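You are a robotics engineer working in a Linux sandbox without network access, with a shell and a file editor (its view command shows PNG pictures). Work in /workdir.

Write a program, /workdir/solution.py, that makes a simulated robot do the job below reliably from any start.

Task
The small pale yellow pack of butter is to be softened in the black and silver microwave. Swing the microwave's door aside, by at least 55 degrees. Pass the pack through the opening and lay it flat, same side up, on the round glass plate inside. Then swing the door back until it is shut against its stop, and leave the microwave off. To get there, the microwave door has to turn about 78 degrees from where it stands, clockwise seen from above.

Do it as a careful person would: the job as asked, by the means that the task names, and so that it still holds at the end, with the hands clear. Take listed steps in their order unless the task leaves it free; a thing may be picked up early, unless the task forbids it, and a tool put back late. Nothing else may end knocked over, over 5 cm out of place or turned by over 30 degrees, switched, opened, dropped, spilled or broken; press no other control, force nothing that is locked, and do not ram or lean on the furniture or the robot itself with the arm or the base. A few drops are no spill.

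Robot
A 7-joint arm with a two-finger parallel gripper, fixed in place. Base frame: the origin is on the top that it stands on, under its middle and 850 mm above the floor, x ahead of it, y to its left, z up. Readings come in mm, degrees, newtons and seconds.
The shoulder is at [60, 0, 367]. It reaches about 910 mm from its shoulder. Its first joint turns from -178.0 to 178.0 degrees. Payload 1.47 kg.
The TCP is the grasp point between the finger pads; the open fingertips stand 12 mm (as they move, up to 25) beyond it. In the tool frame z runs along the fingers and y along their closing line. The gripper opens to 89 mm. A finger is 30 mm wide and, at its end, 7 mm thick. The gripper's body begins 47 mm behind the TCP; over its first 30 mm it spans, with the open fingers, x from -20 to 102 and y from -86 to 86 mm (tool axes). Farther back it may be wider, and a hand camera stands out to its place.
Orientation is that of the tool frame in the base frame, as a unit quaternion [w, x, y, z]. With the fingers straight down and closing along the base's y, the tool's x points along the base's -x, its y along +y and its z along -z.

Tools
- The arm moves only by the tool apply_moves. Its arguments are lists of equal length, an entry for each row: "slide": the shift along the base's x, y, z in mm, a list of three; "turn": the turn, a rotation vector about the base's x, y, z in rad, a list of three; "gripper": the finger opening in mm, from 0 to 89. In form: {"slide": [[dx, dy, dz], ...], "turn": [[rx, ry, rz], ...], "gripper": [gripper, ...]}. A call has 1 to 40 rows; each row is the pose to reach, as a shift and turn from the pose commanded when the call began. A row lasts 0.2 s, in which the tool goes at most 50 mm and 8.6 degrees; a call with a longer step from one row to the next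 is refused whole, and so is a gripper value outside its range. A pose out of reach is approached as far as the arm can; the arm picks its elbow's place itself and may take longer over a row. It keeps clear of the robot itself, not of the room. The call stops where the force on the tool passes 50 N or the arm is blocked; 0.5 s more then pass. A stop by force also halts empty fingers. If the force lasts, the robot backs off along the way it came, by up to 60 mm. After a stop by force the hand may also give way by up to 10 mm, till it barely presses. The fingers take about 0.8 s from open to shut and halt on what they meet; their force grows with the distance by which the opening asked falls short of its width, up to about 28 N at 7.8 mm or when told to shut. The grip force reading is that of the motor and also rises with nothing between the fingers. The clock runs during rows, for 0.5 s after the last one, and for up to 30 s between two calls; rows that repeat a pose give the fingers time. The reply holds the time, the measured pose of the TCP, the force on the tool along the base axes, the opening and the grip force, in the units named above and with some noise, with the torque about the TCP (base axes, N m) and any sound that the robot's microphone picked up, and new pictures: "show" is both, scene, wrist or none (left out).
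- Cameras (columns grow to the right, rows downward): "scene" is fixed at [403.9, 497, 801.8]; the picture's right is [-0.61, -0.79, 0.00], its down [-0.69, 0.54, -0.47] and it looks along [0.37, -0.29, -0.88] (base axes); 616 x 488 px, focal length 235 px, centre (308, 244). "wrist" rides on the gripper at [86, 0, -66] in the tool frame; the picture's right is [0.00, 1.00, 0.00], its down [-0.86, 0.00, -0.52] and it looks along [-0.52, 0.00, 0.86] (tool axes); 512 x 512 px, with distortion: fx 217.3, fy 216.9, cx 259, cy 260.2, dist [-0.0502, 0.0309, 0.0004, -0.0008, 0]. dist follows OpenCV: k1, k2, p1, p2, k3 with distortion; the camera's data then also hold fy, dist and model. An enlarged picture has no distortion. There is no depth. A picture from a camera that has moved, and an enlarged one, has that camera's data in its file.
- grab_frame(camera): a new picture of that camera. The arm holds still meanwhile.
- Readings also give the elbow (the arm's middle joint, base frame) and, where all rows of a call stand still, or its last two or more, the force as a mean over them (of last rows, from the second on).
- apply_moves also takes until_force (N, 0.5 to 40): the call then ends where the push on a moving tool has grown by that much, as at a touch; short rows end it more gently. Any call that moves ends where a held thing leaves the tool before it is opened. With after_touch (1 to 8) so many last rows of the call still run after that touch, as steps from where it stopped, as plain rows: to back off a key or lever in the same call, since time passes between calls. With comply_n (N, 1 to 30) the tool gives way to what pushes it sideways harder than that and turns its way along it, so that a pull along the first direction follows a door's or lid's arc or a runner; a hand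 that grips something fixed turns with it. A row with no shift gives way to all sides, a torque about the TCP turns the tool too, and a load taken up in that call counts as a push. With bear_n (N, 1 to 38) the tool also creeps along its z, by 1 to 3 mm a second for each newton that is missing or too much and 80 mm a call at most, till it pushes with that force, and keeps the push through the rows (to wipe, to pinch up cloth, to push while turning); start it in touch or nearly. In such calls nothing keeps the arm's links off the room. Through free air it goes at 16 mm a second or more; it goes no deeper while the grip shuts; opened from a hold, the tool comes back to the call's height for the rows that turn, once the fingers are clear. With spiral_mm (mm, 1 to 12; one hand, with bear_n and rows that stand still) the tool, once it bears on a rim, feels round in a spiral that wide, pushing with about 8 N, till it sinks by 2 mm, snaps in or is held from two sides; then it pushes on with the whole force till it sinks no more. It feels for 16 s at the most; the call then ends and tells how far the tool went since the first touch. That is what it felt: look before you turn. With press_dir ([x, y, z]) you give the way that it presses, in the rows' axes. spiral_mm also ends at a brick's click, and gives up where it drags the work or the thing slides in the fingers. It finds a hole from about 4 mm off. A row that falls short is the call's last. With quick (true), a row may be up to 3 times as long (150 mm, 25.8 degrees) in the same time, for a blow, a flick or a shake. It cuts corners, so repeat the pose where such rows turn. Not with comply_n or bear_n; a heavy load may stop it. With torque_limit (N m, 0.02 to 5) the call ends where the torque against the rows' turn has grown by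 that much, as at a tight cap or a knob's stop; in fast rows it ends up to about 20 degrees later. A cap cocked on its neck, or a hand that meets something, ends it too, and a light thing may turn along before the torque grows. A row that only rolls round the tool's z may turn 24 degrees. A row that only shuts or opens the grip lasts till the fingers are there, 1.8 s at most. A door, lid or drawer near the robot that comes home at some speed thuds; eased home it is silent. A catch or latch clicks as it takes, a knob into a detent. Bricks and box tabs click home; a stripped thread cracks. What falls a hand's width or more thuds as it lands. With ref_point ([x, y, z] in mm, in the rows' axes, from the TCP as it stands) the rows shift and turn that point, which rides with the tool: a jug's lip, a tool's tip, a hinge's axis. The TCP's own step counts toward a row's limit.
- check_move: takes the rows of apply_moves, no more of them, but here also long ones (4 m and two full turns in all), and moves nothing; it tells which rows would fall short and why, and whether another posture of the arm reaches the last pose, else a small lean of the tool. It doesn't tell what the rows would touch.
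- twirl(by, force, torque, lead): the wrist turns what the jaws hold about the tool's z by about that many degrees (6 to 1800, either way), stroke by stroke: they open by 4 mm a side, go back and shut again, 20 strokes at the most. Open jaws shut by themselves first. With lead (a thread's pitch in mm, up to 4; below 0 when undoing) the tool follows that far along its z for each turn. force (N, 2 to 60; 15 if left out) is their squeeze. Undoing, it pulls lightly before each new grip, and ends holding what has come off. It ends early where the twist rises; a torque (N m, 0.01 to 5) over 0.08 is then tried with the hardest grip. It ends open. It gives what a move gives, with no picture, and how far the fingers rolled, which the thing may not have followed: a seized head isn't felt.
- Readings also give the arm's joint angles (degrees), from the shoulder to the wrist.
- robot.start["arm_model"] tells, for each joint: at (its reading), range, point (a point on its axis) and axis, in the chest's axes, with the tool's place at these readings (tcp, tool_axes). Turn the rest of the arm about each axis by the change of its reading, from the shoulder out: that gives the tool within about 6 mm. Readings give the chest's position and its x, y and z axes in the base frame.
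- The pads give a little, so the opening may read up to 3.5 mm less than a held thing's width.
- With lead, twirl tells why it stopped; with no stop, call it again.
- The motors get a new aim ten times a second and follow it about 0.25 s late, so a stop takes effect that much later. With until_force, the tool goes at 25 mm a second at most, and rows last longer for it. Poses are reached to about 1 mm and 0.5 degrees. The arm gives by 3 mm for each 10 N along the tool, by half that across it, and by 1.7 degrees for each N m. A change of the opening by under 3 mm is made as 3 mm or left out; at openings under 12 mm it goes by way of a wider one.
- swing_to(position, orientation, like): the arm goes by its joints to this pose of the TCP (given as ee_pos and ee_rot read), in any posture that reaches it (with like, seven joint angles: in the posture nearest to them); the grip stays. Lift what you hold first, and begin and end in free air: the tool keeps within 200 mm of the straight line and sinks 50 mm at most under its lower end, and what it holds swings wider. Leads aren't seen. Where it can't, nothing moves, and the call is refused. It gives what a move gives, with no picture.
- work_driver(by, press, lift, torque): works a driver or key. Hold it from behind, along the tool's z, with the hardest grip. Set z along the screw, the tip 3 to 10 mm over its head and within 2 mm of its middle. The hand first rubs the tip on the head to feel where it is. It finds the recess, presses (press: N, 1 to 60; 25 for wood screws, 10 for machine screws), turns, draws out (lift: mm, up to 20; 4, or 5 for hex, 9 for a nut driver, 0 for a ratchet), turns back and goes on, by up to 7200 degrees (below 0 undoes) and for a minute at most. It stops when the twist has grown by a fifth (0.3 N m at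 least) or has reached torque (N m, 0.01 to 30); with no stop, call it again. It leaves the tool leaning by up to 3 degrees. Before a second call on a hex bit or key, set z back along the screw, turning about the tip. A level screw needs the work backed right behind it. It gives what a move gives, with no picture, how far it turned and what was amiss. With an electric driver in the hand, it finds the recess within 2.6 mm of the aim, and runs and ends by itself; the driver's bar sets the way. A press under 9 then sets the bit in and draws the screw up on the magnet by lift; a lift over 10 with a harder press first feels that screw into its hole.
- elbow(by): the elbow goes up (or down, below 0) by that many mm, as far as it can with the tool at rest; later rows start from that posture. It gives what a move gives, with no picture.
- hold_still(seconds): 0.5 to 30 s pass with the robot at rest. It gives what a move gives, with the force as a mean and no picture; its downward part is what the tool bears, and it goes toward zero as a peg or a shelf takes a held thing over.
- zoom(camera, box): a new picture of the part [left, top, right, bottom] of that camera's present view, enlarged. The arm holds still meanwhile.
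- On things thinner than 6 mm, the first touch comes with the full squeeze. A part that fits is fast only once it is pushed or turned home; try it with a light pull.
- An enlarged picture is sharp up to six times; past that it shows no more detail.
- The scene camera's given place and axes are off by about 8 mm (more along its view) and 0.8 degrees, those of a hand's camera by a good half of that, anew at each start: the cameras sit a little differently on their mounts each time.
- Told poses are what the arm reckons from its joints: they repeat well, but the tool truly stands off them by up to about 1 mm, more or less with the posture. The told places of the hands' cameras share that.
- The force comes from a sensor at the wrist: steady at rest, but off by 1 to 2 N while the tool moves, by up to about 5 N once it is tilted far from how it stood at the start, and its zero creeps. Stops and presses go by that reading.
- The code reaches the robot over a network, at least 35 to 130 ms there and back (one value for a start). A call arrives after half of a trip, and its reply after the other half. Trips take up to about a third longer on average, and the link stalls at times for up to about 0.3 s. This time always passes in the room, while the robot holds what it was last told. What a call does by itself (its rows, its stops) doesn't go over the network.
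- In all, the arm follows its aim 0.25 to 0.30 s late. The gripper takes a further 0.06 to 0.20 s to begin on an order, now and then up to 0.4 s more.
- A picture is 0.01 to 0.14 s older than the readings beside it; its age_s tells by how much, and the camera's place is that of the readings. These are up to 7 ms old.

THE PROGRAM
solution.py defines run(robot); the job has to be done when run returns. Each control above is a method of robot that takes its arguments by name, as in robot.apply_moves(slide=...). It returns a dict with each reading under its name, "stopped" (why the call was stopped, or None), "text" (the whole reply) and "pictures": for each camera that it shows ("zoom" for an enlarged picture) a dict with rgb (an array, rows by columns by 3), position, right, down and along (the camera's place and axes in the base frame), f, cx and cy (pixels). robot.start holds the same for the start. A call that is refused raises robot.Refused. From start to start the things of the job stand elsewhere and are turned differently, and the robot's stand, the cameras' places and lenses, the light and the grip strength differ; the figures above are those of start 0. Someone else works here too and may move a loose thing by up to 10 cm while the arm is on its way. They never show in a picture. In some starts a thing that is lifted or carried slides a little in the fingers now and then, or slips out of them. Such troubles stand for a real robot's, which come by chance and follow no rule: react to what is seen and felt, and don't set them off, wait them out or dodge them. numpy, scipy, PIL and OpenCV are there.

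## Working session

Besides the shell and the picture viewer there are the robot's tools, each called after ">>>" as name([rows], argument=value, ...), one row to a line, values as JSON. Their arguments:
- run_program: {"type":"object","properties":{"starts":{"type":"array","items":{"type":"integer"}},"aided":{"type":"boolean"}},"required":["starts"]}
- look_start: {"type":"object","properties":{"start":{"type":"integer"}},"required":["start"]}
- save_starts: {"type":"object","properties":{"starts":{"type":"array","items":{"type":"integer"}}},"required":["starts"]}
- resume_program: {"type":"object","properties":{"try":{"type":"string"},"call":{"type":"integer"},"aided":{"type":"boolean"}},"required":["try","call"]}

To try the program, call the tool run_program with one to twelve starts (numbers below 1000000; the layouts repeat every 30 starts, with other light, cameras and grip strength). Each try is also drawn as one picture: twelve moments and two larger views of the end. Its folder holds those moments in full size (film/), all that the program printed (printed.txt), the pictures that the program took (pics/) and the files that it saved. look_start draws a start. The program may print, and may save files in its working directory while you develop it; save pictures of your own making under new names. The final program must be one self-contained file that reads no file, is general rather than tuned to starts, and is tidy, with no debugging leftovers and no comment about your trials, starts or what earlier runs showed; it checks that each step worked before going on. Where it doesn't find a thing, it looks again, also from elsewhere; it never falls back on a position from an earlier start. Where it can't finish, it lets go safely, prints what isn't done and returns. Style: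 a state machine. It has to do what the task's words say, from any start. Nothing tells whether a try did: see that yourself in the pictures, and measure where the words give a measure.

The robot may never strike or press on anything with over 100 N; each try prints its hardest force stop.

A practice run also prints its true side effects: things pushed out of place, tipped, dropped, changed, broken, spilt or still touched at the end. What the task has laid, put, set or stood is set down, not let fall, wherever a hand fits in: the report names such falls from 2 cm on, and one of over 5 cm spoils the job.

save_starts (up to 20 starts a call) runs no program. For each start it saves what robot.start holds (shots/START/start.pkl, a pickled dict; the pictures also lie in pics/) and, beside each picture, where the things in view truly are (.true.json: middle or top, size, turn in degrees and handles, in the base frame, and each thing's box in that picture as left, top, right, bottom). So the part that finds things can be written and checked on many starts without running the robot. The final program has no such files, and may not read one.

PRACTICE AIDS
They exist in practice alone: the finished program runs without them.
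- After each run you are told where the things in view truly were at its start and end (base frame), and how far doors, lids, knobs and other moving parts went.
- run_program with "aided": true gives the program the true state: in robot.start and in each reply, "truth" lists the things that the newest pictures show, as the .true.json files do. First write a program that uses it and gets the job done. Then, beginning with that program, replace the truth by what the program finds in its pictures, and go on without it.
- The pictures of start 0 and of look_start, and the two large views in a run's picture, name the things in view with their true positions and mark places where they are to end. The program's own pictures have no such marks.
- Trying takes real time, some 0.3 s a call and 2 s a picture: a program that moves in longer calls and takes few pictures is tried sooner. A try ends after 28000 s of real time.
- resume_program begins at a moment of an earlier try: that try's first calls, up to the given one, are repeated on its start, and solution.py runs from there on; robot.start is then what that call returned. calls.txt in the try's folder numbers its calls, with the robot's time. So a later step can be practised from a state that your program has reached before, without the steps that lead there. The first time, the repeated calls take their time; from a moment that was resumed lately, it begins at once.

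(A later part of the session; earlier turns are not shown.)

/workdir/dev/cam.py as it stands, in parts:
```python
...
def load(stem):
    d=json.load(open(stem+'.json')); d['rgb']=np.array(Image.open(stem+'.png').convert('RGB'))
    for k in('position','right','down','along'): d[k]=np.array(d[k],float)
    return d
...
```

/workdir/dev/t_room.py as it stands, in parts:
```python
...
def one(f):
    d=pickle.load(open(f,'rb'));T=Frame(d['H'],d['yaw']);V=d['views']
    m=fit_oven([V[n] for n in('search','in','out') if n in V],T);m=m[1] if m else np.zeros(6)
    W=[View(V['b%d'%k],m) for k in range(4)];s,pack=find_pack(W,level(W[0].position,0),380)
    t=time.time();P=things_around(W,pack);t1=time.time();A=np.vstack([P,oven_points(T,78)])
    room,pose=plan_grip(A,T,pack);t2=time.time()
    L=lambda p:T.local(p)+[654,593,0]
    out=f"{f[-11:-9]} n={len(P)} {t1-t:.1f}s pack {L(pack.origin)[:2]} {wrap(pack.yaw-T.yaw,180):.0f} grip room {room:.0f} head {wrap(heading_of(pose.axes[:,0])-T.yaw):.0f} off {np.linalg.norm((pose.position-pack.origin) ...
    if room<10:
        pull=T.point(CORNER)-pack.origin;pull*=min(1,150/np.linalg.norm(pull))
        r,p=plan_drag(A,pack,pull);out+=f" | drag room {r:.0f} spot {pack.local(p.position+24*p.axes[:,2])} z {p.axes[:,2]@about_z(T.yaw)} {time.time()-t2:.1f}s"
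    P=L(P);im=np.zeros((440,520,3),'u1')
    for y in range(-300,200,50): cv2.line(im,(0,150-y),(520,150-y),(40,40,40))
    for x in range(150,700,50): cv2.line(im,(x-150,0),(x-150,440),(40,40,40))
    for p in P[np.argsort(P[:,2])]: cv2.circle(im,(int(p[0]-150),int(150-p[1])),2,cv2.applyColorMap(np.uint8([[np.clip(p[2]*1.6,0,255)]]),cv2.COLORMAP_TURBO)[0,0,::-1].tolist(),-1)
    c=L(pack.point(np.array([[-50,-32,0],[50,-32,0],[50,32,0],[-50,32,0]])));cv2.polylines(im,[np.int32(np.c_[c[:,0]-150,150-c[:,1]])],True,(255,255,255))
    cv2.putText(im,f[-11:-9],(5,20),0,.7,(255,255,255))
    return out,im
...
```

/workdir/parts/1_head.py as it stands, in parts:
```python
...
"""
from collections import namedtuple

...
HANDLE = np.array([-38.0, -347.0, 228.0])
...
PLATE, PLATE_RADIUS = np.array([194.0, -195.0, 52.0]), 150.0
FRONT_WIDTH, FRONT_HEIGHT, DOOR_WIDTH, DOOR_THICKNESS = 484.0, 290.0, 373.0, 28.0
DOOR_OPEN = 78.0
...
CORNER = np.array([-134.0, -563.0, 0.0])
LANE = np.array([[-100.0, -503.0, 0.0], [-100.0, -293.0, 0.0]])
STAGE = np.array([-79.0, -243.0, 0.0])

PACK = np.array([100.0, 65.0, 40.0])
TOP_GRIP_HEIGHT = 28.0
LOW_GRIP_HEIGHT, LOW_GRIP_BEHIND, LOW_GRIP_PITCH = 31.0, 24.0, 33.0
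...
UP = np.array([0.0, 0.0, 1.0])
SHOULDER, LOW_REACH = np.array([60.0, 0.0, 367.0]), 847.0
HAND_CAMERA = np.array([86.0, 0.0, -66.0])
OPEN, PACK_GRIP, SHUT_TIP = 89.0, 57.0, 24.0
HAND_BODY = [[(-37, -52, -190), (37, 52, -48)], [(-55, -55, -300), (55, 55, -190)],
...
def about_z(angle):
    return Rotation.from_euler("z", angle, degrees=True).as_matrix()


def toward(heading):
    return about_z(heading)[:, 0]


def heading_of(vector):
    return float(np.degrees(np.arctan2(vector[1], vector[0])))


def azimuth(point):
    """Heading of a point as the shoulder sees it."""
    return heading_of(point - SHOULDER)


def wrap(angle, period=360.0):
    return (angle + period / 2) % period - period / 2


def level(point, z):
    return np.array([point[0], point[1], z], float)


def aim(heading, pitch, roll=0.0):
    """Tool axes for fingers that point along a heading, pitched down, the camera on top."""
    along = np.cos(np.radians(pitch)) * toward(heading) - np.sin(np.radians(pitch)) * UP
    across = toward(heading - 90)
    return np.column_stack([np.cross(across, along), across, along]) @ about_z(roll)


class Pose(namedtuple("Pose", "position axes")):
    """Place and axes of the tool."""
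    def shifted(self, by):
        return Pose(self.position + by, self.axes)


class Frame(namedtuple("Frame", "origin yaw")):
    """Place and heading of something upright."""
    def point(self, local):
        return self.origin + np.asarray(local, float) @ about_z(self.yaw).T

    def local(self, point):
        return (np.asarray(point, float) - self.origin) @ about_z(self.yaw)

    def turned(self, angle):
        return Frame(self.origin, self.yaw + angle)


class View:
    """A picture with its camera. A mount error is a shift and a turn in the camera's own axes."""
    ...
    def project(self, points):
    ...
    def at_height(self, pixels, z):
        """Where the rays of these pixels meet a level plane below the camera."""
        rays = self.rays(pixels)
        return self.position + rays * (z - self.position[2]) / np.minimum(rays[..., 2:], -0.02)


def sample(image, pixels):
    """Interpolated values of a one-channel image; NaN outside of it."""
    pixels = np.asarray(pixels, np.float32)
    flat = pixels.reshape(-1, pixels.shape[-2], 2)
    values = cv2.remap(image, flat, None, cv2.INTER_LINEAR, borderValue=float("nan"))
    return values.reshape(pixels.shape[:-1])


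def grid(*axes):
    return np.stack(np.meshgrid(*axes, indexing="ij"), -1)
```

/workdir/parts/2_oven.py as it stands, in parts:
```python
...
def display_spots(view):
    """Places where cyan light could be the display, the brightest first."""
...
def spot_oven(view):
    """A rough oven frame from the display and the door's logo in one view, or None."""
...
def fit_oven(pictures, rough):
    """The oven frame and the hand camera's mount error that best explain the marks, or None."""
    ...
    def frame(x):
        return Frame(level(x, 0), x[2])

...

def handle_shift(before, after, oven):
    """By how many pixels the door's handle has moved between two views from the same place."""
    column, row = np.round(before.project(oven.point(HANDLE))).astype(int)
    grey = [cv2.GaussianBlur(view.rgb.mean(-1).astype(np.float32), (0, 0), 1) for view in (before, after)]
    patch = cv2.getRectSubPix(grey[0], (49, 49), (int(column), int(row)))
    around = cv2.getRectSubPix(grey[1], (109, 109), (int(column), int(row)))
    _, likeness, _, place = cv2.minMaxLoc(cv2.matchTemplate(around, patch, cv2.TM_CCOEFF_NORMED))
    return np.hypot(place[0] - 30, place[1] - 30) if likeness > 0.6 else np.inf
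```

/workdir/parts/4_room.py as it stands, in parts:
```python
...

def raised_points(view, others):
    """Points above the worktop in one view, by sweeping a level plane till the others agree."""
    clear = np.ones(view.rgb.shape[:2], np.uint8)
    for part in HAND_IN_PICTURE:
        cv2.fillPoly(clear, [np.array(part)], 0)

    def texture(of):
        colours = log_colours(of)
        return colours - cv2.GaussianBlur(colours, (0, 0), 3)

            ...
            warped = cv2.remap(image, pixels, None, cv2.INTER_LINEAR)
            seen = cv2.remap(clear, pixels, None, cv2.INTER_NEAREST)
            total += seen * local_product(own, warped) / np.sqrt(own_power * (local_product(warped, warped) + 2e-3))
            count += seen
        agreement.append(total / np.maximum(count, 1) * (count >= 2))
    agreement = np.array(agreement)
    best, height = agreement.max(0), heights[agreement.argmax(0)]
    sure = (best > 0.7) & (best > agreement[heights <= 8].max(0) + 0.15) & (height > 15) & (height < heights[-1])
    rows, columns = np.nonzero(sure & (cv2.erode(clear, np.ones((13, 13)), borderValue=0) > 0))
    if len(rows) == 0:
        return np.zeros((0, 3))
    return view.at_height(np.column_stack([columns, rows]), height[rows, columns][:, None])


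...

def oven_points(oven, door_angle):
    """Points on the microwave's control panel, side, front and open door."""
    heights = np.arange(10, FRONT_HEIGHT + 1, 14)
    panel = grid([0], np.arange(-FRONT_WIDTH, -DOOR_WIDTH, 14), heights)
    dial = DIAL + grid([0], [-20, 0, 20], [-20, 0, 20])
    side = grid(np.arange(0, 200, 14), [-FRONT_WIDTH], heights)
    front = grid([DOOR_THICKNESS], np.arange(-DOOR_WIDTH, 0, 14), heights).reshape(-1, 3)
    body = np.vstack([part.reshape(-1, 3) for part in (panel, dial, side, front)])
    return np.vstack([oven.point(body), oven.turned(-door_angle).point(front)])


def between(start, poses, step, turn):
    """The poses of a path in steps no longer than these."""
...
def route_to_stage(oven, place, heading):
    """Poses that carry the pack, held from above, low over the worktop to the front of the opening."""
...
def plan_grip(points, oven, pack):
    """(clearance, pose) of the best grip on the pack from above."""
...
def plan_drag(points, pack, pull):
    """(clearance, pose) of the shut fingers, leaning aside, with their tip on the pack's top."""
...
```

View /workdir/view/m.png

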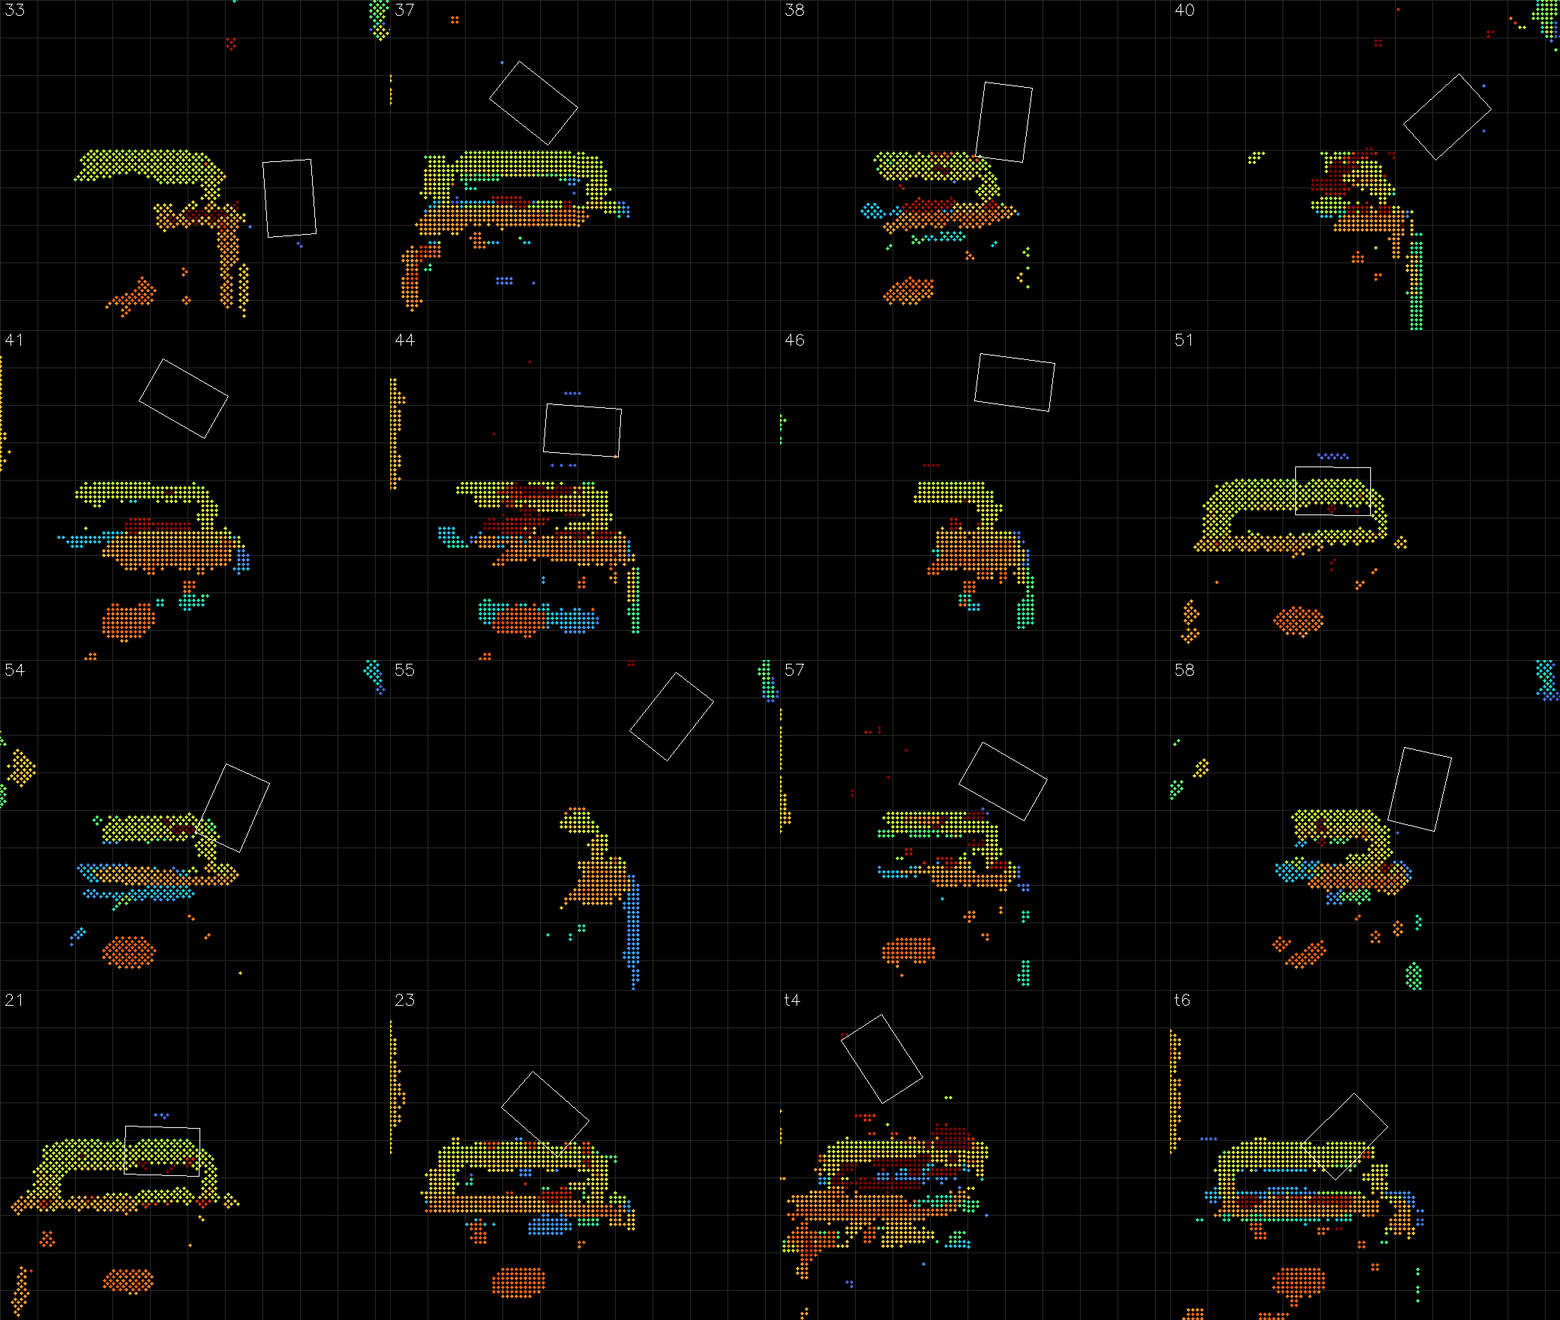

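```bash
cd /workdir && python3 - <<'EOF'
s=open('parts/4_room.py').read()
s=s.replace('''def raised_points(view, others):
    """Points above the worktop in one view, by sweeping a level plane till the others agree."""''','''def height_map(view, others):
    """Each pixel's height, by sweeping a level plane till the other views match; NaN if low or unsure."""''')
i=s.index("    rows, columns = np.nonzero(sure");j=s.index("def oven_points")
s=s[:i]+'''    sure &= cv2.erode(clear, np.ones((9, 9)), borderValue=0) > 0
    return np.where(sure, height, np.nan).astype(np.float32)


def things_around(views, pack, maps=None):
    """Points on whatever stands on the worktop, but for the pack, that three views agree on."""
    maps = maps or [height_map(view, [other for other in views if other is not view]) for view in views]
    clouds = [np.zeros((0, 3))]
    for view, heights in zip(views, maps):
        rows, columns = np.nonzero(np.isfinite(heights[::2, ::2]))
        if 0 < len(rows) < 32000:
            cloud = view.at_height(2 * np.column_stack([columns, rows]), heights[2 * rows, 2 * columns][:, None])
            votes = sum(np.abs(sample(theirs, other.project(cloud).round()) - cloud[:, 2]) < 9
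                        for other, theirs in zip(views, maps))
            clouds.append(cloud[votes >= 3])
    points = np.unique(np.round(np.vstack(clouds) / 5), axis=0) * 5
    points = points[(np.abs(pack.local(points) - PACK * UP / 2) > PACK / 2 + [24, 24, 20]).any(1)]
    points = points[cKDTree(points).query_ball_point(points, 20, return_length=True) >= 14]
    return np.vstack([points, points - 15 * UP])


'''+s[j:]
open('parts/4_room.py','w').write(s)
s=open('dev/t_room.py').read()
s=s.replace("P=things_around(W,pack);","c='/tmp/maps_'+f[-20:-9].replace('/','')+'.pkl';M=pickle.load(open(c,'rb')) if glob.glob(c) else [height_map(v,[o for o in W if o is not v]) for v in W];pickle.dump(M,open(c,'wb'));P=things_around(W,pack,M);").replace('Pool(4)','Pool(2)')
open('dev/t_room.py','w').write(s)
EOF
sed -i 's/\[\[-100.0, -503.0, 0.0\], \[-100.0, -293.0, 0.0\]\]/[[-104.0, -503.0, 0.0], [-104.0, -293.0, 0.0]]/' parts/1_head.py
time python3 dev/t_room.py
```

```text
33 n=1406 5.5s pack [ 536.2 -114. ] -86 grip room 0 head 94 off 0 0.0s | drag room 26 spot [ 0.  0. 40.] z [ 0.2 -0.7 -0.7] 0.2s
37 n=4498 4.8s pack [341.8  12.2] -39 grip room 0 head 141 off 0 0.1s | drag room 22 spot [ 0.  0. 40.] z [-0.1 -0.7 -0.7] 0.3s
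38 n=648 6.1s pack [448.5 -13.1] 83 grip room 15 head 83 off 0 0.0s
40 n=1194 4.9s pack [520.2  -5.7] 42 grip room 17 head 42 off 0 0.0s
41 n=3582 5.3s pack [394.9  58.4] -30 grip room 18 head 150 off 0 0.0s
44 n=3276 4.8s pack [406.8  15.9] -4 grip room 0 head -4 off 0 0.0s | drag room 22 spot [ 0. -0. 40.] z [ 0.  -0.5 -0.9] 0.2s
46 n=1302 5.5s pack [463.   80.3] -8 grip room 18 head -8 off 0 0.0s
51 n=2356 4.7s pack [367.7 -65.3] -0 grip room 0 head -0 off 0 0.0s | drag room 5 spot [ 30. -18.  40.] z [ 0.2 -0.7 -0.7] 0.3s
54 n=1252 5.4s pack [460.3 -47.4] 66 grip room 11 head 66 off 14 0.0s
55 n=758 5.0s pack [525.8  74.7] 52 grip room 18 head 52 off 0 0.0s
57 n=810 4.9s pack [447.7 -12.1] -30 grip room 0 head -30 off 0 0.0s | drag room 23 spot [ 0.  0. 40.] z [-0.  -0.5 -0.9] 0.2s
58 n=1318 5.1s pack [482.6 -22.1] 77 grip room 18 head 77 off 14 0.0s
21 n=2350 5.2s pack [366.2 -64.9] -1 grip room 0 head -1 off 0 0.0s | drag room 6 spot [ 30. -18.  40.] z [ 0.2 -0.7 -0.7] 0.3s
23 n=4638 5.1s pack [356.7 -15.7] -41 grip room 0 head 139 off 0 0.1s | drag room 18 spot [ 0.  0. 40.] z [-0.  -0.7 -0.7] 0.4s
t4 n=5050 5.1s pack [286.  58.] -57 grip room 18 head 123 off 0 0.1s
t6 n=3952 5.1s pack [383.  -45.3] 45 grip room 0 head 45 off 0 0.1s | drag room 14 spot [15.  0. 40.] z [ 0.3 -0.7 -0.7] 0.3s
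real	1m49.253s
user	3m18.456s
sys	0m5.449s
```

View /workdir/view/m.png

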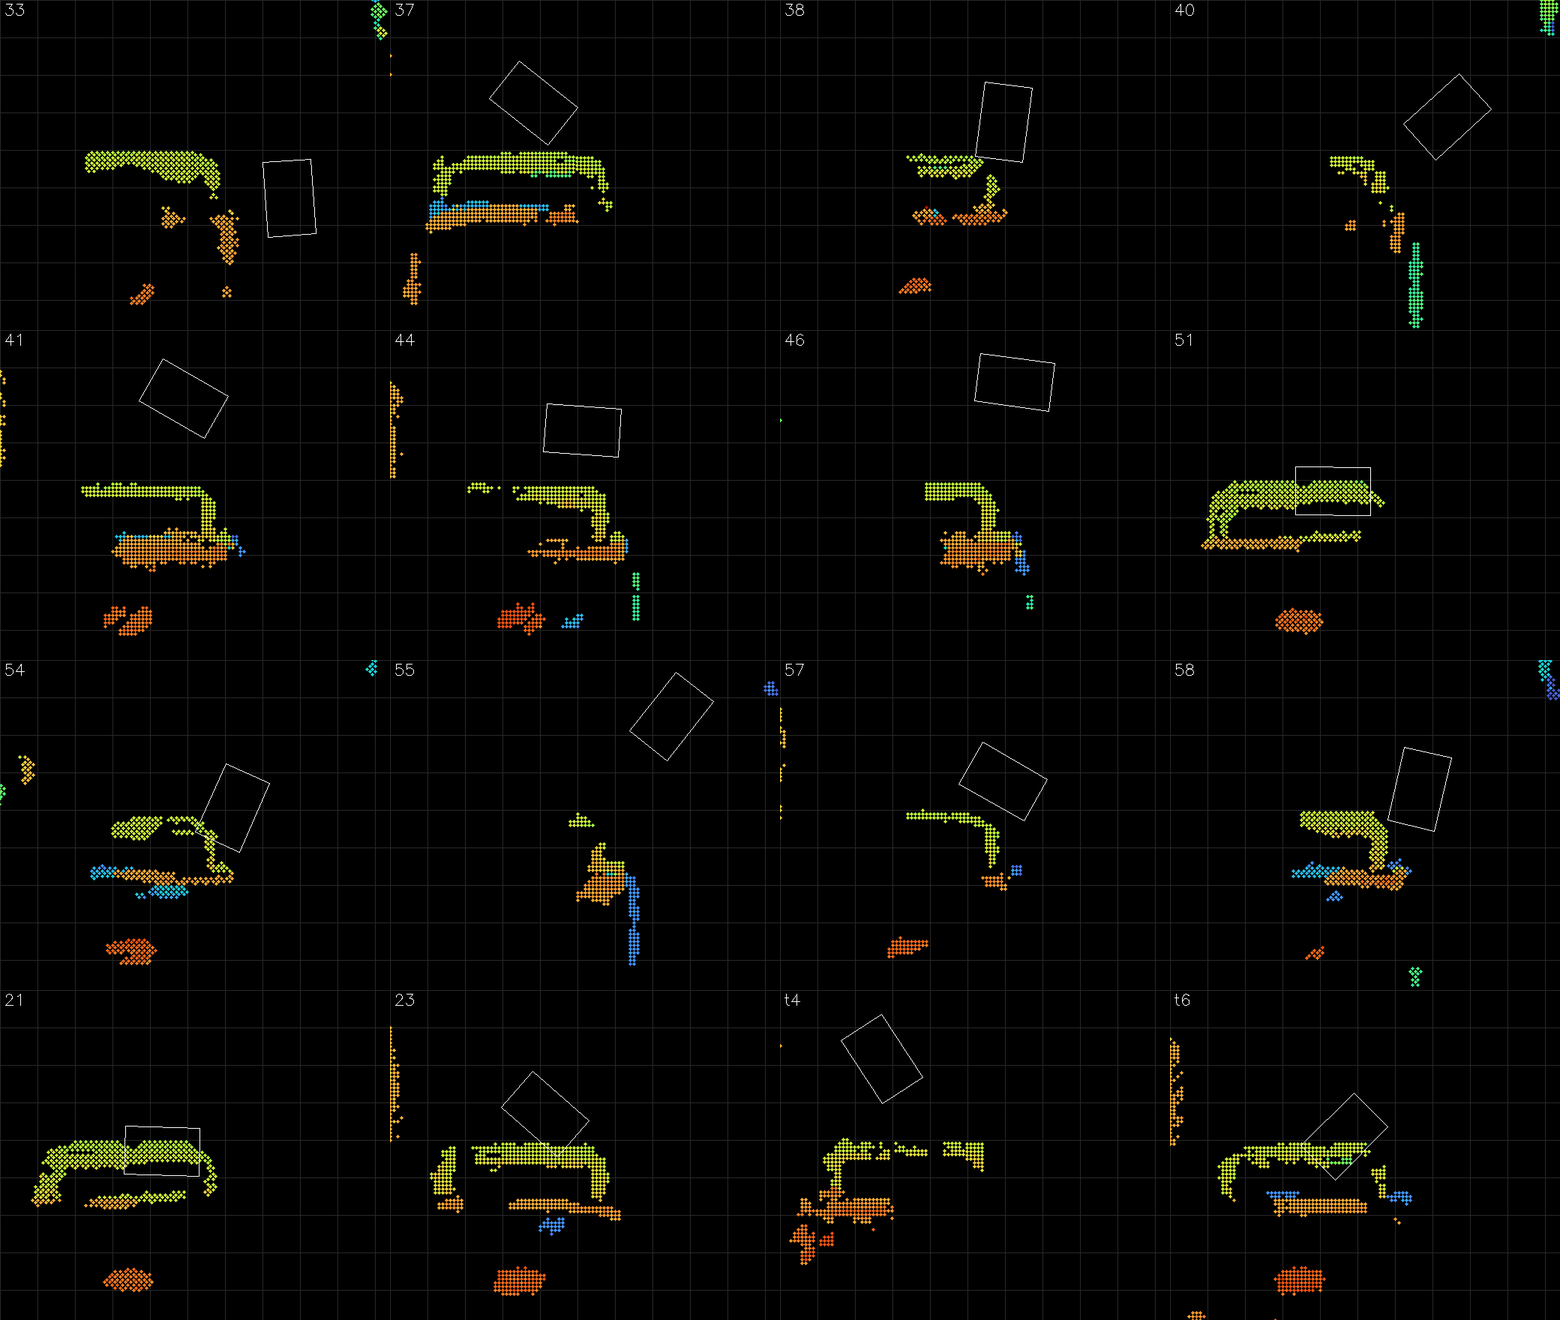

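```bash
cd /workdir && python3 - <<'EOF'
s=open('parts/2_oven.py').read()
i=s.index('def handle_shift')
s=s[:i]+'''def door_edge(view, oven):
    """Where the door's top front edge shows near the handle, as x in the oven frame."""
    across = np.arange(-45, 16, 0.5)
    strip = grid(across, np.arange(-325, -275, 2), [FRONT_HEIGHT])[:, :, 0]
    profile = np.log(sample(view.rgb[..., 0].astype(np.float32), view.project(oven.point(strip))) + 10).mean(1)
    return across[2 + np.argmax(profile[:-4] - profile[4:])]
'''
open('parts/2_oven.py','w').write(s)
s=open('parts/1_head.py').read()
s=s.replace('from collections import namedtuple','from collections import Counter, namedtuple').replace('LOW_REACH = np.array([60.0, 0.0, 367.0]), 847.0','LOW_REACH = np.array([60.0, 0.0, 367.0]), 845.0')
s=s.replace('''STAGE = np.array([-79.0, -243.0, 0.0])
''','''STAGE = np.array([-79.0, -243.0, 0.0])
REST = np.array([-224.0, -293.0, 380.0])
''').replace("OPEN, PACK_GRIP, SHUT_TIP = 89.0, 57.0, 24.0","OPEN, PACK_GRIP, AROUND_HANDLE, SHUT_TIP = 89.0, 57.0, 45.0, 24.0")
open('parts/1_head.py','w').write(s)
EOF
cat > parts/5_arm.py <<'EOF'


# ---------------------------------------------------------------- the arm

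class Setback(Exception):
    """A step did not work."""


class Arm:
    def __init__(self, robot):
        self.robot, self.mount = robot, np.zeros(6)
        self.note(robot.start)
        self.opening = min(self.width, OPEN)

    def note(self, reply):
        w, x, y, z = reply["ee_rot"]
        self.pose = Pose(np.array(reply["ee_pos"], float), Rotation.from_quat([x, y, z, w]).as_matrix())
        self.width, self.force = reply["grip_width"], np.array(reply["wrist_force"], float)
        self.stopped = reply.get("stopped")
        DEBUG(self, reply)

    def move(self, *poses, step=40.0, **options):
        """Go through the poses in straight lines; False where the arm was stopped on its way."""
        rows = between(self.pose, poses, step, 7.5)
        for first in range(0, len(rows), 40):
            here, part = self.pose, rows[first:first + 40]
            self.note(self.robot.apply_moves(
                slide=[(row.position - here.position).tolist() for row in part],
                turn=[Rotation.from_matrix(row.axes @ here.axes.T).as_rotvec().tolist() for row in part],
                gripper=[float(self.opening)] * len(part), **options))
            if self.stopped:
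                return False
        return True

    def go(self, *poses, **options):
        if not self.move(*poses, **options):
            raise Setback(self.stopped)
        if np.linalg.norm(self.pose.position - poses[-1].position) > 15:
            raise Setback("the arm fell short of its aim")

    def swing(self, pose, wrist):
        """Go by the joints, elbow up, with the last two joints near these angles."""
        x, y, z, w = Rotation.from_matrix(pose.axes).as_quat()
        self.note(self.robot.swing_to(position=pose.position.tolist(), orientation=[w, x, y, z],
                                      like=[azimuth(pose.position), 0, 0, 120, 0, *wrist]))
        if self.stopped:
            raise Setback(self.stopped)

    def grip(self, opening, **options):
        self.opening = opening
        self.move(self.pose, **options)

    def look(self, camera="wrist"):
        picture = self.robot.grab_frame(camera=camera)["pictures"][camera]
        return View(picture, self.mount) if camera == "wrist" else View(picture)
EOF
cat > parts/6_job.py <<'EOF'


# ---------------------------------------------------------------- the job

class Job:
    """A state machine: each state is a method that does one step, checks it and returns the next state."""

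    VISITS = 8

    def __init__(self, robot):
        self.robot, self.arm = robot, Arm(robot)
        self.oven = self.first_view = self.shut_edge = None
        self.handle, self.door = HANDLE, 0.0
        self.pack = self.points = self.grip_pose = None
        self.holding = self.laid = self.shut = False

    def run(self):
        state, visits = self.find_oven, Counter()
        while state:
            visits[state] += 1
            if visits[state] > self.VISITS:
                break
            print("==", state.__name__)
            try:
                state = state()
            except (Setback, self.robot.Refused) as setback:
                print(f"{state.__name__}: {setback}")
                state = self.recover
        if not self.shut:
            self.give_up()

    # ---- the microwave

    def find_oven(self):
        arm = self.arm
        arm.opening = 15
        arm.go(Pose(level(arm.pose.position, 420), arm.pose.axes))
        hints = [azimuth(spot) + 12 for spot in display_spots(arm.look("scene"))[:3]]
        ahead = azimuth(arm.pose.position)
        for heading in [hint for hint in hints if abs(hint - ahead) < 80] + [ahead + by for by in (0, 40, -40, 80, -80)]:
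            arm.swing(Pose(level(SHOULDER, 420) + 420 * toward(heading), aim(heading - 15, 62, 180)), (40, -160))
            self.first_view = arm.look()
            self.oven = spot_oven(self.first_view)
            if self.oven:
                return self.measure_oven
        print("The microwave is nowhere to be seen.")
        return None

    def measure_oven(self):
        """Views with the camera turned both ways tell the oven's place from the camera's own error."""
        arm, rough, self.oven = self.arm, self.oven, None
        views = [self.first_view]
        for place, swivel in (((-200, -380, 380), -5), ((-174, -260, 370), 0)):
            arm.go(Pose(rough.point(place), aim(rough.yaw + swivel, 60, 180)))
            views.append(arm.look())
        arm.swing(Pose(rough.point((-184, -303, 370)), aim(rough.yaw + 5, 58)), (50, 20))
        views.append(arm.look())
        fit = fit_oven([view.picture for view in views], rough)
        if fit is None:
            raise Setback("the views of the microwave don't agree")
        self.oven, arm.mount = fit
        print("oven", self.oven, arm.mount)
        return self.open_door

    # ---- the door

    def handle_pose(self, angle):
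        door = self.oven.turned(-angle)
        return Pose(door.point(self.handle), aim(door.yaw, 70))

    def over_handle(self):
        self.arm.opening = AROUND_HANDLE
        self.arm.go(self.handle_pose(self.door).shifted(92 * UP))

    def take_handle(self):
        arm, pose = self.arm, self.handle_pose(self.door)
        arm.go(pose, until_force=8)
        arm.grip(0, comply_n=3)
        self.check_handle()
        self.handle = level(self.oven.turned(-self.door).local(arm.pose.position), HANDLE[2])

    def check_handle(self):
        if not 6 < self.arm.width < 20:
            raise Setback("the handle is not in the fingers")

    def turn_door(self, angle, step):
        """Lead the handle along its arc, then take up the error in the radius that the force shows."""
        arm = self.arm
        arc = np.linspace(self.door, angle, int(abs(angle - self.door) / step) + 2)[1:]
        try:
            arm.go(*map(self.handle_pose, arc))
        finally:
            self.door = wrap(heading_of(self.handle) - heading_of(self.oven.local(arm.pose.position)))
        self.check_handle()
        door = self.oven.turned(-self.door)
        pull = arm.force @ toward(door.yaw + 90)
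        self.handle = level(door.local(arm.pose.position), HANDLE[2]) + [0, 0.1 * pull, 0]
        print("door %.1f pull %.1f" % (self.door, pull), self.handle)

    def leave_handle(self):
        self.arm.grip(AROUND_HANDLE)
        self.over_handle()

    def open_door(self):
        self.over_handle()
        if self.shut_edge is None:
            self.shut_edge = door_edge(self.arm.look(), self.oven)
        self.take_handle()
        for angle, step in ((8, 1), (30, 2), (54, 2), (DOOR_OPEN, 2)):
            if angle > self.door:
                self.turn_door(angle, step)
        self.leave_handle()
        self.rest()
        return self.find_pack

    def close_door(self):
        self.over_handle()
        self.take_handle()
        for angle, step in ((54, 2), (30, 2), (8, 2), (-0.4, 0.5)):
            if angle < self.door or angle < 0:
                self.turn_door(angle, step)
        self.leave_handle()
        return self.check_door

    def check_door(self):
        gap = self.shut_edge - door_edge(self.arm.look(), self.oven)
        print("gap", gap, self.shut_edge)
        if gap > 3:
            self.door = np.degrees(gap / 300)
            return self.close_door
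        self.shut = True
        self.rest()
        return None

    # ---- the pack

    def survey(self, place):
        """Four views from above a place on the worktop."""
        arm, heading = self.arm, azimuth(place)
        distance = np.linalg.norm((place - SHOULDER)[:2])
        radius = np.clip(distance, 420, 470)
        axes = aim(heading, 77 + np.degrees(np.arctan2(radius - distance, 340)))
        arm.opening, views = OPEN, []
        for ahead, left in ((40, 60), (-40, 60), (-40, -40), (40, -40)):
            camera = Frame(level(SHOULDER, 350), heading).point((radius + ahead, left, 0))
            arm.go(Pose(camera - axes @ HAND_CAMERA, axes))
            views.append(arm.look())
        return views

    def places_to_look(self):
        if self.pack:
            yield level(self.pack.origin, 0)
        contrast, pack = find_pack([self.arm.look("scene")], level(SHOULDER, 0), 750)
        if contrast > 0.75:
            yield pack.origin
        yield self.oven.point(CORNER - [60, 0, 0])
        yield self.oven.point(STAGE)

    def find_pack(self):
        for place in self.places_to_look():
            views = self.survey(place)
            contrast, pack = find_pack(views, place, 330)
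            print("pack", contrast, pack)
            if contrast > 0.6:
                break
        else:
            print("The pack is nowhere to be seen.")
            return None
        self.pack = pack
        if np.linalg.norm(pack.origin - place) > 130:
            return self.find_pack
        self.points = np.vstack([things_around(views, pack), oven_points(self.oven, self.door)])
        room, self.grip_pose = plan_grip(self.points, self.oven, pack)
        print("room", room)
        return self.pick_pack if room >= 8 else self.drag_pack

    def sight_pack(self, tolerance):
        """Look at the pack from where the hand is; False if it is not where it was."""
        was = self.pack
        contrast, pack = find_pack([self.arm.look()], was.origin, 130)
        print("sight", contrast, pack)
        if contrast < 0.5:
            return False
        self.pack = Frame(pack.origin, was.yaw + wrap(pack.yaw - was.yaw, 180))
        return np.linalg.norm(pack.origin - was.origin) < tolerance and abs(self.pack.yaw - was.yaw) < 8

    def drag_pack(self):
        """Draw the pack into the open with a fingertip, where the open hand has no room."""
        arm = self.arm
        pull = self.oven.point(CORNER) - self.pack.origin
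        pull *= min(1, 150 / np.linalg.norm(pull))
        room, pose = plan_drag(self.points, self.pack, pull)
        print("drag room", room, pull)
        entry = pose.shifted(8 * UP - 60 * pose.axes[:, 2])
        arm.opening = 0
        arm.go(Pose(level(entry.position, 290), entry.axes), entry.shifted(60 * UP))
        arm.go(entry, pose.shifted(8 * UP), until_force=6)
        if not arm.move(pose.shifted(-8 * UP), step=2, until_force=4):
            arm.move(arm.pose.shifted(pull), step=6, bear_n=7, press_dir=[0, 0, -1])
            self.pack = Frame(self.pack.origin + pull, self.pack.yaw)
        self.withdraw()
        return self.find_pack

    def take_pack(self):
        self.arm.grip(PACK_GRIP)
        if abs(self.arm.width - PACK[1] + 1.5) > 4:
            raise Setback("the pack is not in the fingers")
        self.holding = True

    def carry(self, *poses, **options):
        self.arm.go(*poses, **options)
        if self.arm.width < PACK_GRIP + 2:
            raise Setback("the pack has slipped out")

    def set_down(self, depth):
        self.arm.move(self.arm.pose.shifted(-depth * UP), step=2, until_force=4)
        self.arm.grip(OPEN)
        self.holding = False

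    def pick_pack(self):
        arm, pose, was = self.arm, self.grip_pose, self.pack
        arm.go(Pose(level(pose.position, 300), pose.axes), pose.shifted(130 * UP))
        arm.go(pose.shifted(55 * UP), until_force=6)
        if not self.sight_pack(10):
            self.withdraw()
            return self.find_pack
        pose = Pose(self.pack.point(was.local(pose.position)), about_z(self.pack.yaw - was.yaw) @ pose.axes)
        arm.go(pose.shifted(35 * UP), pose, until_force=6)
        self.take_pack()
        return self.stage_pack

    def stage_pack(self):
        """Set the pack down before the opening, pointing at the plate, where it can be taken from behind."""
        arm = self.arm
        offset = (self.pack.origin - arm.pose.position) @ arm.pose.axes[:, 0]
        route = route_to_stage(self.oven, arm.pose.position, heading_of(arm.pose.axes[:, 0]))
        route[-1] = route[-1].shifted(-offset * route[-1].axes[:, 0])
        try:
            self.carry(arm.pose.shifted(10 * UP), *route, step=25)
        finally:
            self.pack = Frame(level(arm.pose.position + offset * arm.pose.axes[:, 0], 0), heading_of(arm.pose.axes[:, 0]))
        self.set_down(18)
        return self.regrip_pack

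    def low_grip(self):
        return Pose(self.pack.point((-LOW_GRIP_BEHIND, 0, LOW_GRIP_HEIGHT)), aim(self.pack.yaw, LOW_GRIP_PITCH))

    def regrip_pack(self):
        arm, back = self.arm, 50 * UP - 40 * toward(self.pack.yaw)
        ready = self.low_grip().shifted(back)
        arm.go(arm.pose.shifted(55 * UP), Pose(ready.position, aim(self.pack.yaw, 60)), ready)
        if not self.sight_pack(25):
            self.withdraw()
            return self.find_pack
        arm.go(self.low_grip().shifted(0.6 * back), self.low_grip(), until_force=6)
        self.take_pack()
        return self.lay_pack

    def lay_pack(self):
        arm, plate = self.arm, self.oven.point(PLATE)
        heading = azimuth(plate)
        distance = min(np.linalg.norm((plate - SHOULDER)[:2]) - LOW_GRIP_BEHIND, LOW_REACH)
        height = PLATE[2] + LOW_GRIP_HEIGHT + 15
        inside = Pose(level(SHOULDER, height) + distance * toward(heading), aim(heading, LOW_GRIP_PITCH))
        before = Pose(self.oven.point((-60, self.oven.local(inside.position)[1], height)), inside.axes)
        self.carry(Pose(level(arm.pose.position, height), arm.pose.axes), before, step=25)
        self.carry(inside, until_force=10)
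        self.set_down(20)
        return self.check_pack

    def check_pack(self):
        self.back_out()
        plate = self.oven.point(PLATE)
        contrast, pack = find_pack([self.arm.look()], plate, 180, yellowness)
        print("inside", contrast, pack and (self.oven.local(pack.origin) - PLATE))
        self.withdraw()
        if contrast < 0.5:
            return self.find_pack
        corners = pack.point(grid([-0.5, 0.5], [-0.5, 0.5], [0]).reshape(-1, 3) * PACK)
        if np.linalg.norm(corners - plate, axis=1).max() > PLATE_RADIUS:
            print("The pack is not wholly on the plate.")
            return None
        self.laid = True
        return self.close_door

    # ---- getting clear

    def rest(self):
        place = self.oven.point(REST)
        self.arm.go(Pose(place, aim(azimuth(place), 80)))

    def back_out(self):
        """Take the hand out of the oven, to where it sees the plate."""
        arm = self.arm
        x, y, z = self.oven.local(arm.pose.position)
        away = arm.pose.shifted(10 * UP - 60 * toward(heading_of(arm.pose.axes[:, 2])))
        arm.go(away, Pose(self.oven.point((min(x - 60, -84), y - 20, 130)), away.axes))

    def withdraw(self):
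        """Take the empty hand up and away from whatever it is near."""
        arm = self.arm
        if arm.pose.axes[2, 0] > 0.6:
            if self.oven.local(arm.pose.position)[0] > -80:
                self.back_out()
            place = self.oven.point(level(REST + [50, 0, 0], 200))
            arm.go(Pose(place, aim(azimuth(place), 50)))
        elif arm.pose.position[2] < 310:
            away = arm.pose.shifted(8 * UP - 50 * arm.pose.axes[:, 2] * (arm.pose.position[2] < 150))
            arm.go(away, Pose(level(away.position, 320), away.axes))
        if self.laid or arm.pose.axes[2, 0] > 0.6:
            self.rest()

    def let_go(self):
        arm = self.arm
        if self.holding and arm.width > PACK_GRIP + 2:
            self.set_down(arm.pose.position[2] - 20)
        elif self.holding or arm.opening == PACK_GRIP:
            arm.grip(OPEN)
        elif arm.pose.position[2] > 200:
            arm.grip(AROUND_HANDLE)
        self.holding = False

    def recover(self):
        self.let_go()
        if self.oven is None:
            return self.find_oven
        self.withdraw()
        if self.laid:
            return self.close_door
        return self.find_pack if self.door > DOOR_OPEN - 5 else self.open_door

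    def give_up(self):
        try:
            self.let_go()
            if self.oven:
                self.withdraw()
        except (Setback, self.robot.Refused) as setback:
            print(f"The hand could not get clear: {setback}")
        if not self.laid:
            print("Not done: the pack is not on the plate.")
        if self.laid or self.door > 0.5:
            print("Not done: the door is not shut.")


def run(robot):
    Job(robot).run()
EOF
cat > parts/7_debug.py <<'EOF'


np.set_printoptions(precision=1, suppress=True, linewidth=170)
LOG = []
_print = print


def print(*a):
    s = " ".join("%.2f" % x if isinstance(x, float) else
                 "(%.0f %.0f %.0f)" % (x.origin[0], x.origin[1], x.yaw) if isinstance(x, Frame) else str(x) for x in a)
    LOG.append(s)
    open("log.txt", "a").write(s + "\n")
    if not s.startswith(("door", "==", "   ", "sight")):
        _print(s[:200])


def DEBUG(arm, reply):
    print("    %.1f" % reply["clock"], arm.pose.position, "F", arm.force, "g", arm.width, reply["finger_force"],
          np.round(reply["joint angles"]).astype(int), reply.get("heard", ""), (reply.get("stopped") or "")[:150])
EOF
cp solution.py dev/collector.py; cat parts/*.py > solution.py; python3 -c "import solution"; wc -l solution.py
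```

```text
912 solution.py
```

>>> run_program(starts=[60,81])

```text
start 60: the program ran to its end; ended at 203 s after 118 calls; force stops 0; side effects: none; picture: runs/011_start60/film.png
truly, at the start (base frame, mm): microwave door middle [668.0, 406.0, 151.0], turned to 0.0 degrees (shut 0.0, open 100.0); butter pack middle [478.0, 23.0, 20.0], turned 0.0 degrees; microwave plate top [848.0, 398.0, 52.0], turned -90.0 degrees; microwave time dial middle [643.0, 162.0, 157.0], turned to -0.0 degrees (shut 0.0, open 330.0); microwave start button middle [652.0, 140.0, 49.0], slid to -0.0 (shut 0.0, open 2.0); microwave stop button middle [652.0, 184.0, 49.0], slid to -0.0 (shut 0.0, open 2.0); sandwich press plate middle [320.0, -233.0, 93.0], turned to -0.0 degrees (shut 0.0, open 100.0)
truly, at the end (base frame, mm): microwave door middle [474.0, 541.0, 151.0], turned to 78.3 degrees (shut 0.0, open 100.0); butter pack middle [766.0, 392.0, 72.0], turned 27.0 degrees; microwave plate top [848.0, 398.0, 52.0], turned -90.0 degrees; microwave time dial middle [643.0, 162.0, 157.0], turned to -0.0 degrees (shut 0.0, open 330.0); microwave stop button middle [652.0, 184.0, 49.0], slid to -0.0 (shut 0.0, open 2.0); microwave start button middle [652.0, 140.0, 49.0], slid to -0.0 (shut 0.0, open 2.0)
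truly, parts that move: microwave door turns from 0 (shut) to 100 (open) degrees: 0 at the start, 0 to 78.3 on the way, 78.3 at the end; microwave time dial turns from 0 (shut) to 330 (open) degrees: -0 at the start, -0 to -0 on the way, -0 at the end; microwave start button slides from 0 (shut) to 2 (open) mm: -0 at the start, -0 to -0 on the way, -0 at the end; microwave stop button slides from 0 (shut) to 2 (open) mm: -0 at the start, -0 to -0 on the way, -0 at the end; sandwich press plate turns from 0 (shut) to 100 (open) degrees: -0 at the start, -0 to -0 on the way, -0 at the end; microwave turntable turns from 0 (shut) to 90 (open) degrees: 0 at the start, 0 to 0.2 on the way, 0.1 at the end; odds unit top drawer slides from 0 (shut) to 410 (open) mm: 0 at the start, 0 to 0 on the way, 0 at the end; rice cooker heat dial turns from 210 (shut) to 0 (open) degrees: 210 at the start, 210 to 210 on the way, 210 at the end
oven (655 592 -0) [-0.6 -4.9  2.5  0.  -0.6  0. ]
pack 0.99 (477 23 -0)
room 18.00
stage_pack: stopped in row 31: the held thing left the tool; the commanded pose is now the measured one
pack 0.93 (546 261 80)
room 21.06
lay_pack: stopped in row 5: the held thing left the tool; the commanded pose is now the measured one
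pack 0.96 (581 354 34)
room 15.96
lay_pack: stopped in row 5: the arm was blocked; the commanded pose is now the measured one
pack 0.36 (726 252 87)
pack 0.36 (372 -207 182)
pack 0.36 (727 253 92)
The pack is nowhere to be seen.
Not done: the pack is not on the plate.
Not done: the door is not shut.

start 81: the program ran to its end; ended at 173 s after 93 calls; force stops 0; side effects: none; picture: runs/011_start81/film.png
truly, at the start (base frame, mm): microwave door middle [795.0, -221.0, 151.0], turned to 0.0 degrees (shut 0.0, open 100.0); butter pack middle [248.0, -342.0, 20.0], turned 133.0 degrees; sandwich press plate middle [97.0, -426.0, 93.0], turned to -0.0 degrees (shut 0.0, open 100.0); sandwich press middle [81.0, -443.0, 34.0], turned 135.0 degrees; sandwich press plug middle [63.0, -743.0, 170.0], turned 135.0 degrees; sage pot middle [-85.0, -283.0, 98.0], turned 135.0 degrees; sandwich press cord middle [53.0, -665.0, 32.0]; microwave time dial middle [604.0, -376.0, 157.0], turned to -0.0 degrees (shut 0.0, open 330.0); rice cooker heat dial middle [459.0, -654.0, 52.0], turned to 210.0 degrees (shut 210.0, open 0.0)
truly, at the end (base frame, mm): microwave door middle [752.0, 9.0, 151.0], turned to 77.2 degrees (shut 0.0, open 100.0); microwave time dial middle [604.0, -376.0, 157.0], turned to -0.0 degrees (shut 0.0, open 330.0); microwave stop button middle [626.0, -367.0, 49.0], slid to -0.0 (shut 0.0, open 2.0); microwave start button middle [595.0, -398.0, 49.0], slid to -0.0 (shut 0.0, open 2.0)
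truly, parts that move: microwave door turns from 0 (shut) to 100 (open) degrees: 0 at the start, 0 to 77.2 on the way, 77.2 at the end; sandwich press plate turns from 0 (shut) to 100 (open) degrees: -0 at the start, -0 to -0 on the way, -0 at the end; microwave time dial turns from 0 (shut) to 330 (open) degrees: -0 at the start, -0 to -0 on the way, -0 at the end; rice cooker heat dial turns from 210 (shut) to 0 (open) degrees: 210 at the start, 210 to 210 on the way, 210 at the end; microwave start button slides from 0 (shut) to 2 (open) mm: -0 at the start, -0 to -0 on the way, -0 at the end; microwave stop button slides from 0 (shut) to 2 (open) mm: -0 at the start, -0 to -0 on the way, -0 at the end; microwave turntable turns from 0 (shut) to 90 (open) degrees: 0 at the start, 0 to 0.1 on the way, 0.1 at the end; sandwich press switch turns from -7 (shut) to 7 (open) degrees: -7 at the start, -7 to -7 on the way, -7 at the end
oven (915 -75 -44) [0.7 1.4 2.4 0.  0.2 0.3]
pack 0.81 (248 -340 133)
room 0.00
drag room 9.95 [145.8 -35.2   0. ]
pack 1.00 (386 -376 134)
room 18.00
inside 0.43 [-109.1  -67.5   -0. ]
pack 0.39 (734 -372 43)
pack 0.19 (191 -373 133)
pack 0.26 (651 -269 35)
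The pack is nowhere to be seen.
Not done: the pack is not on the plate.
Not done: the door is not shut.
```

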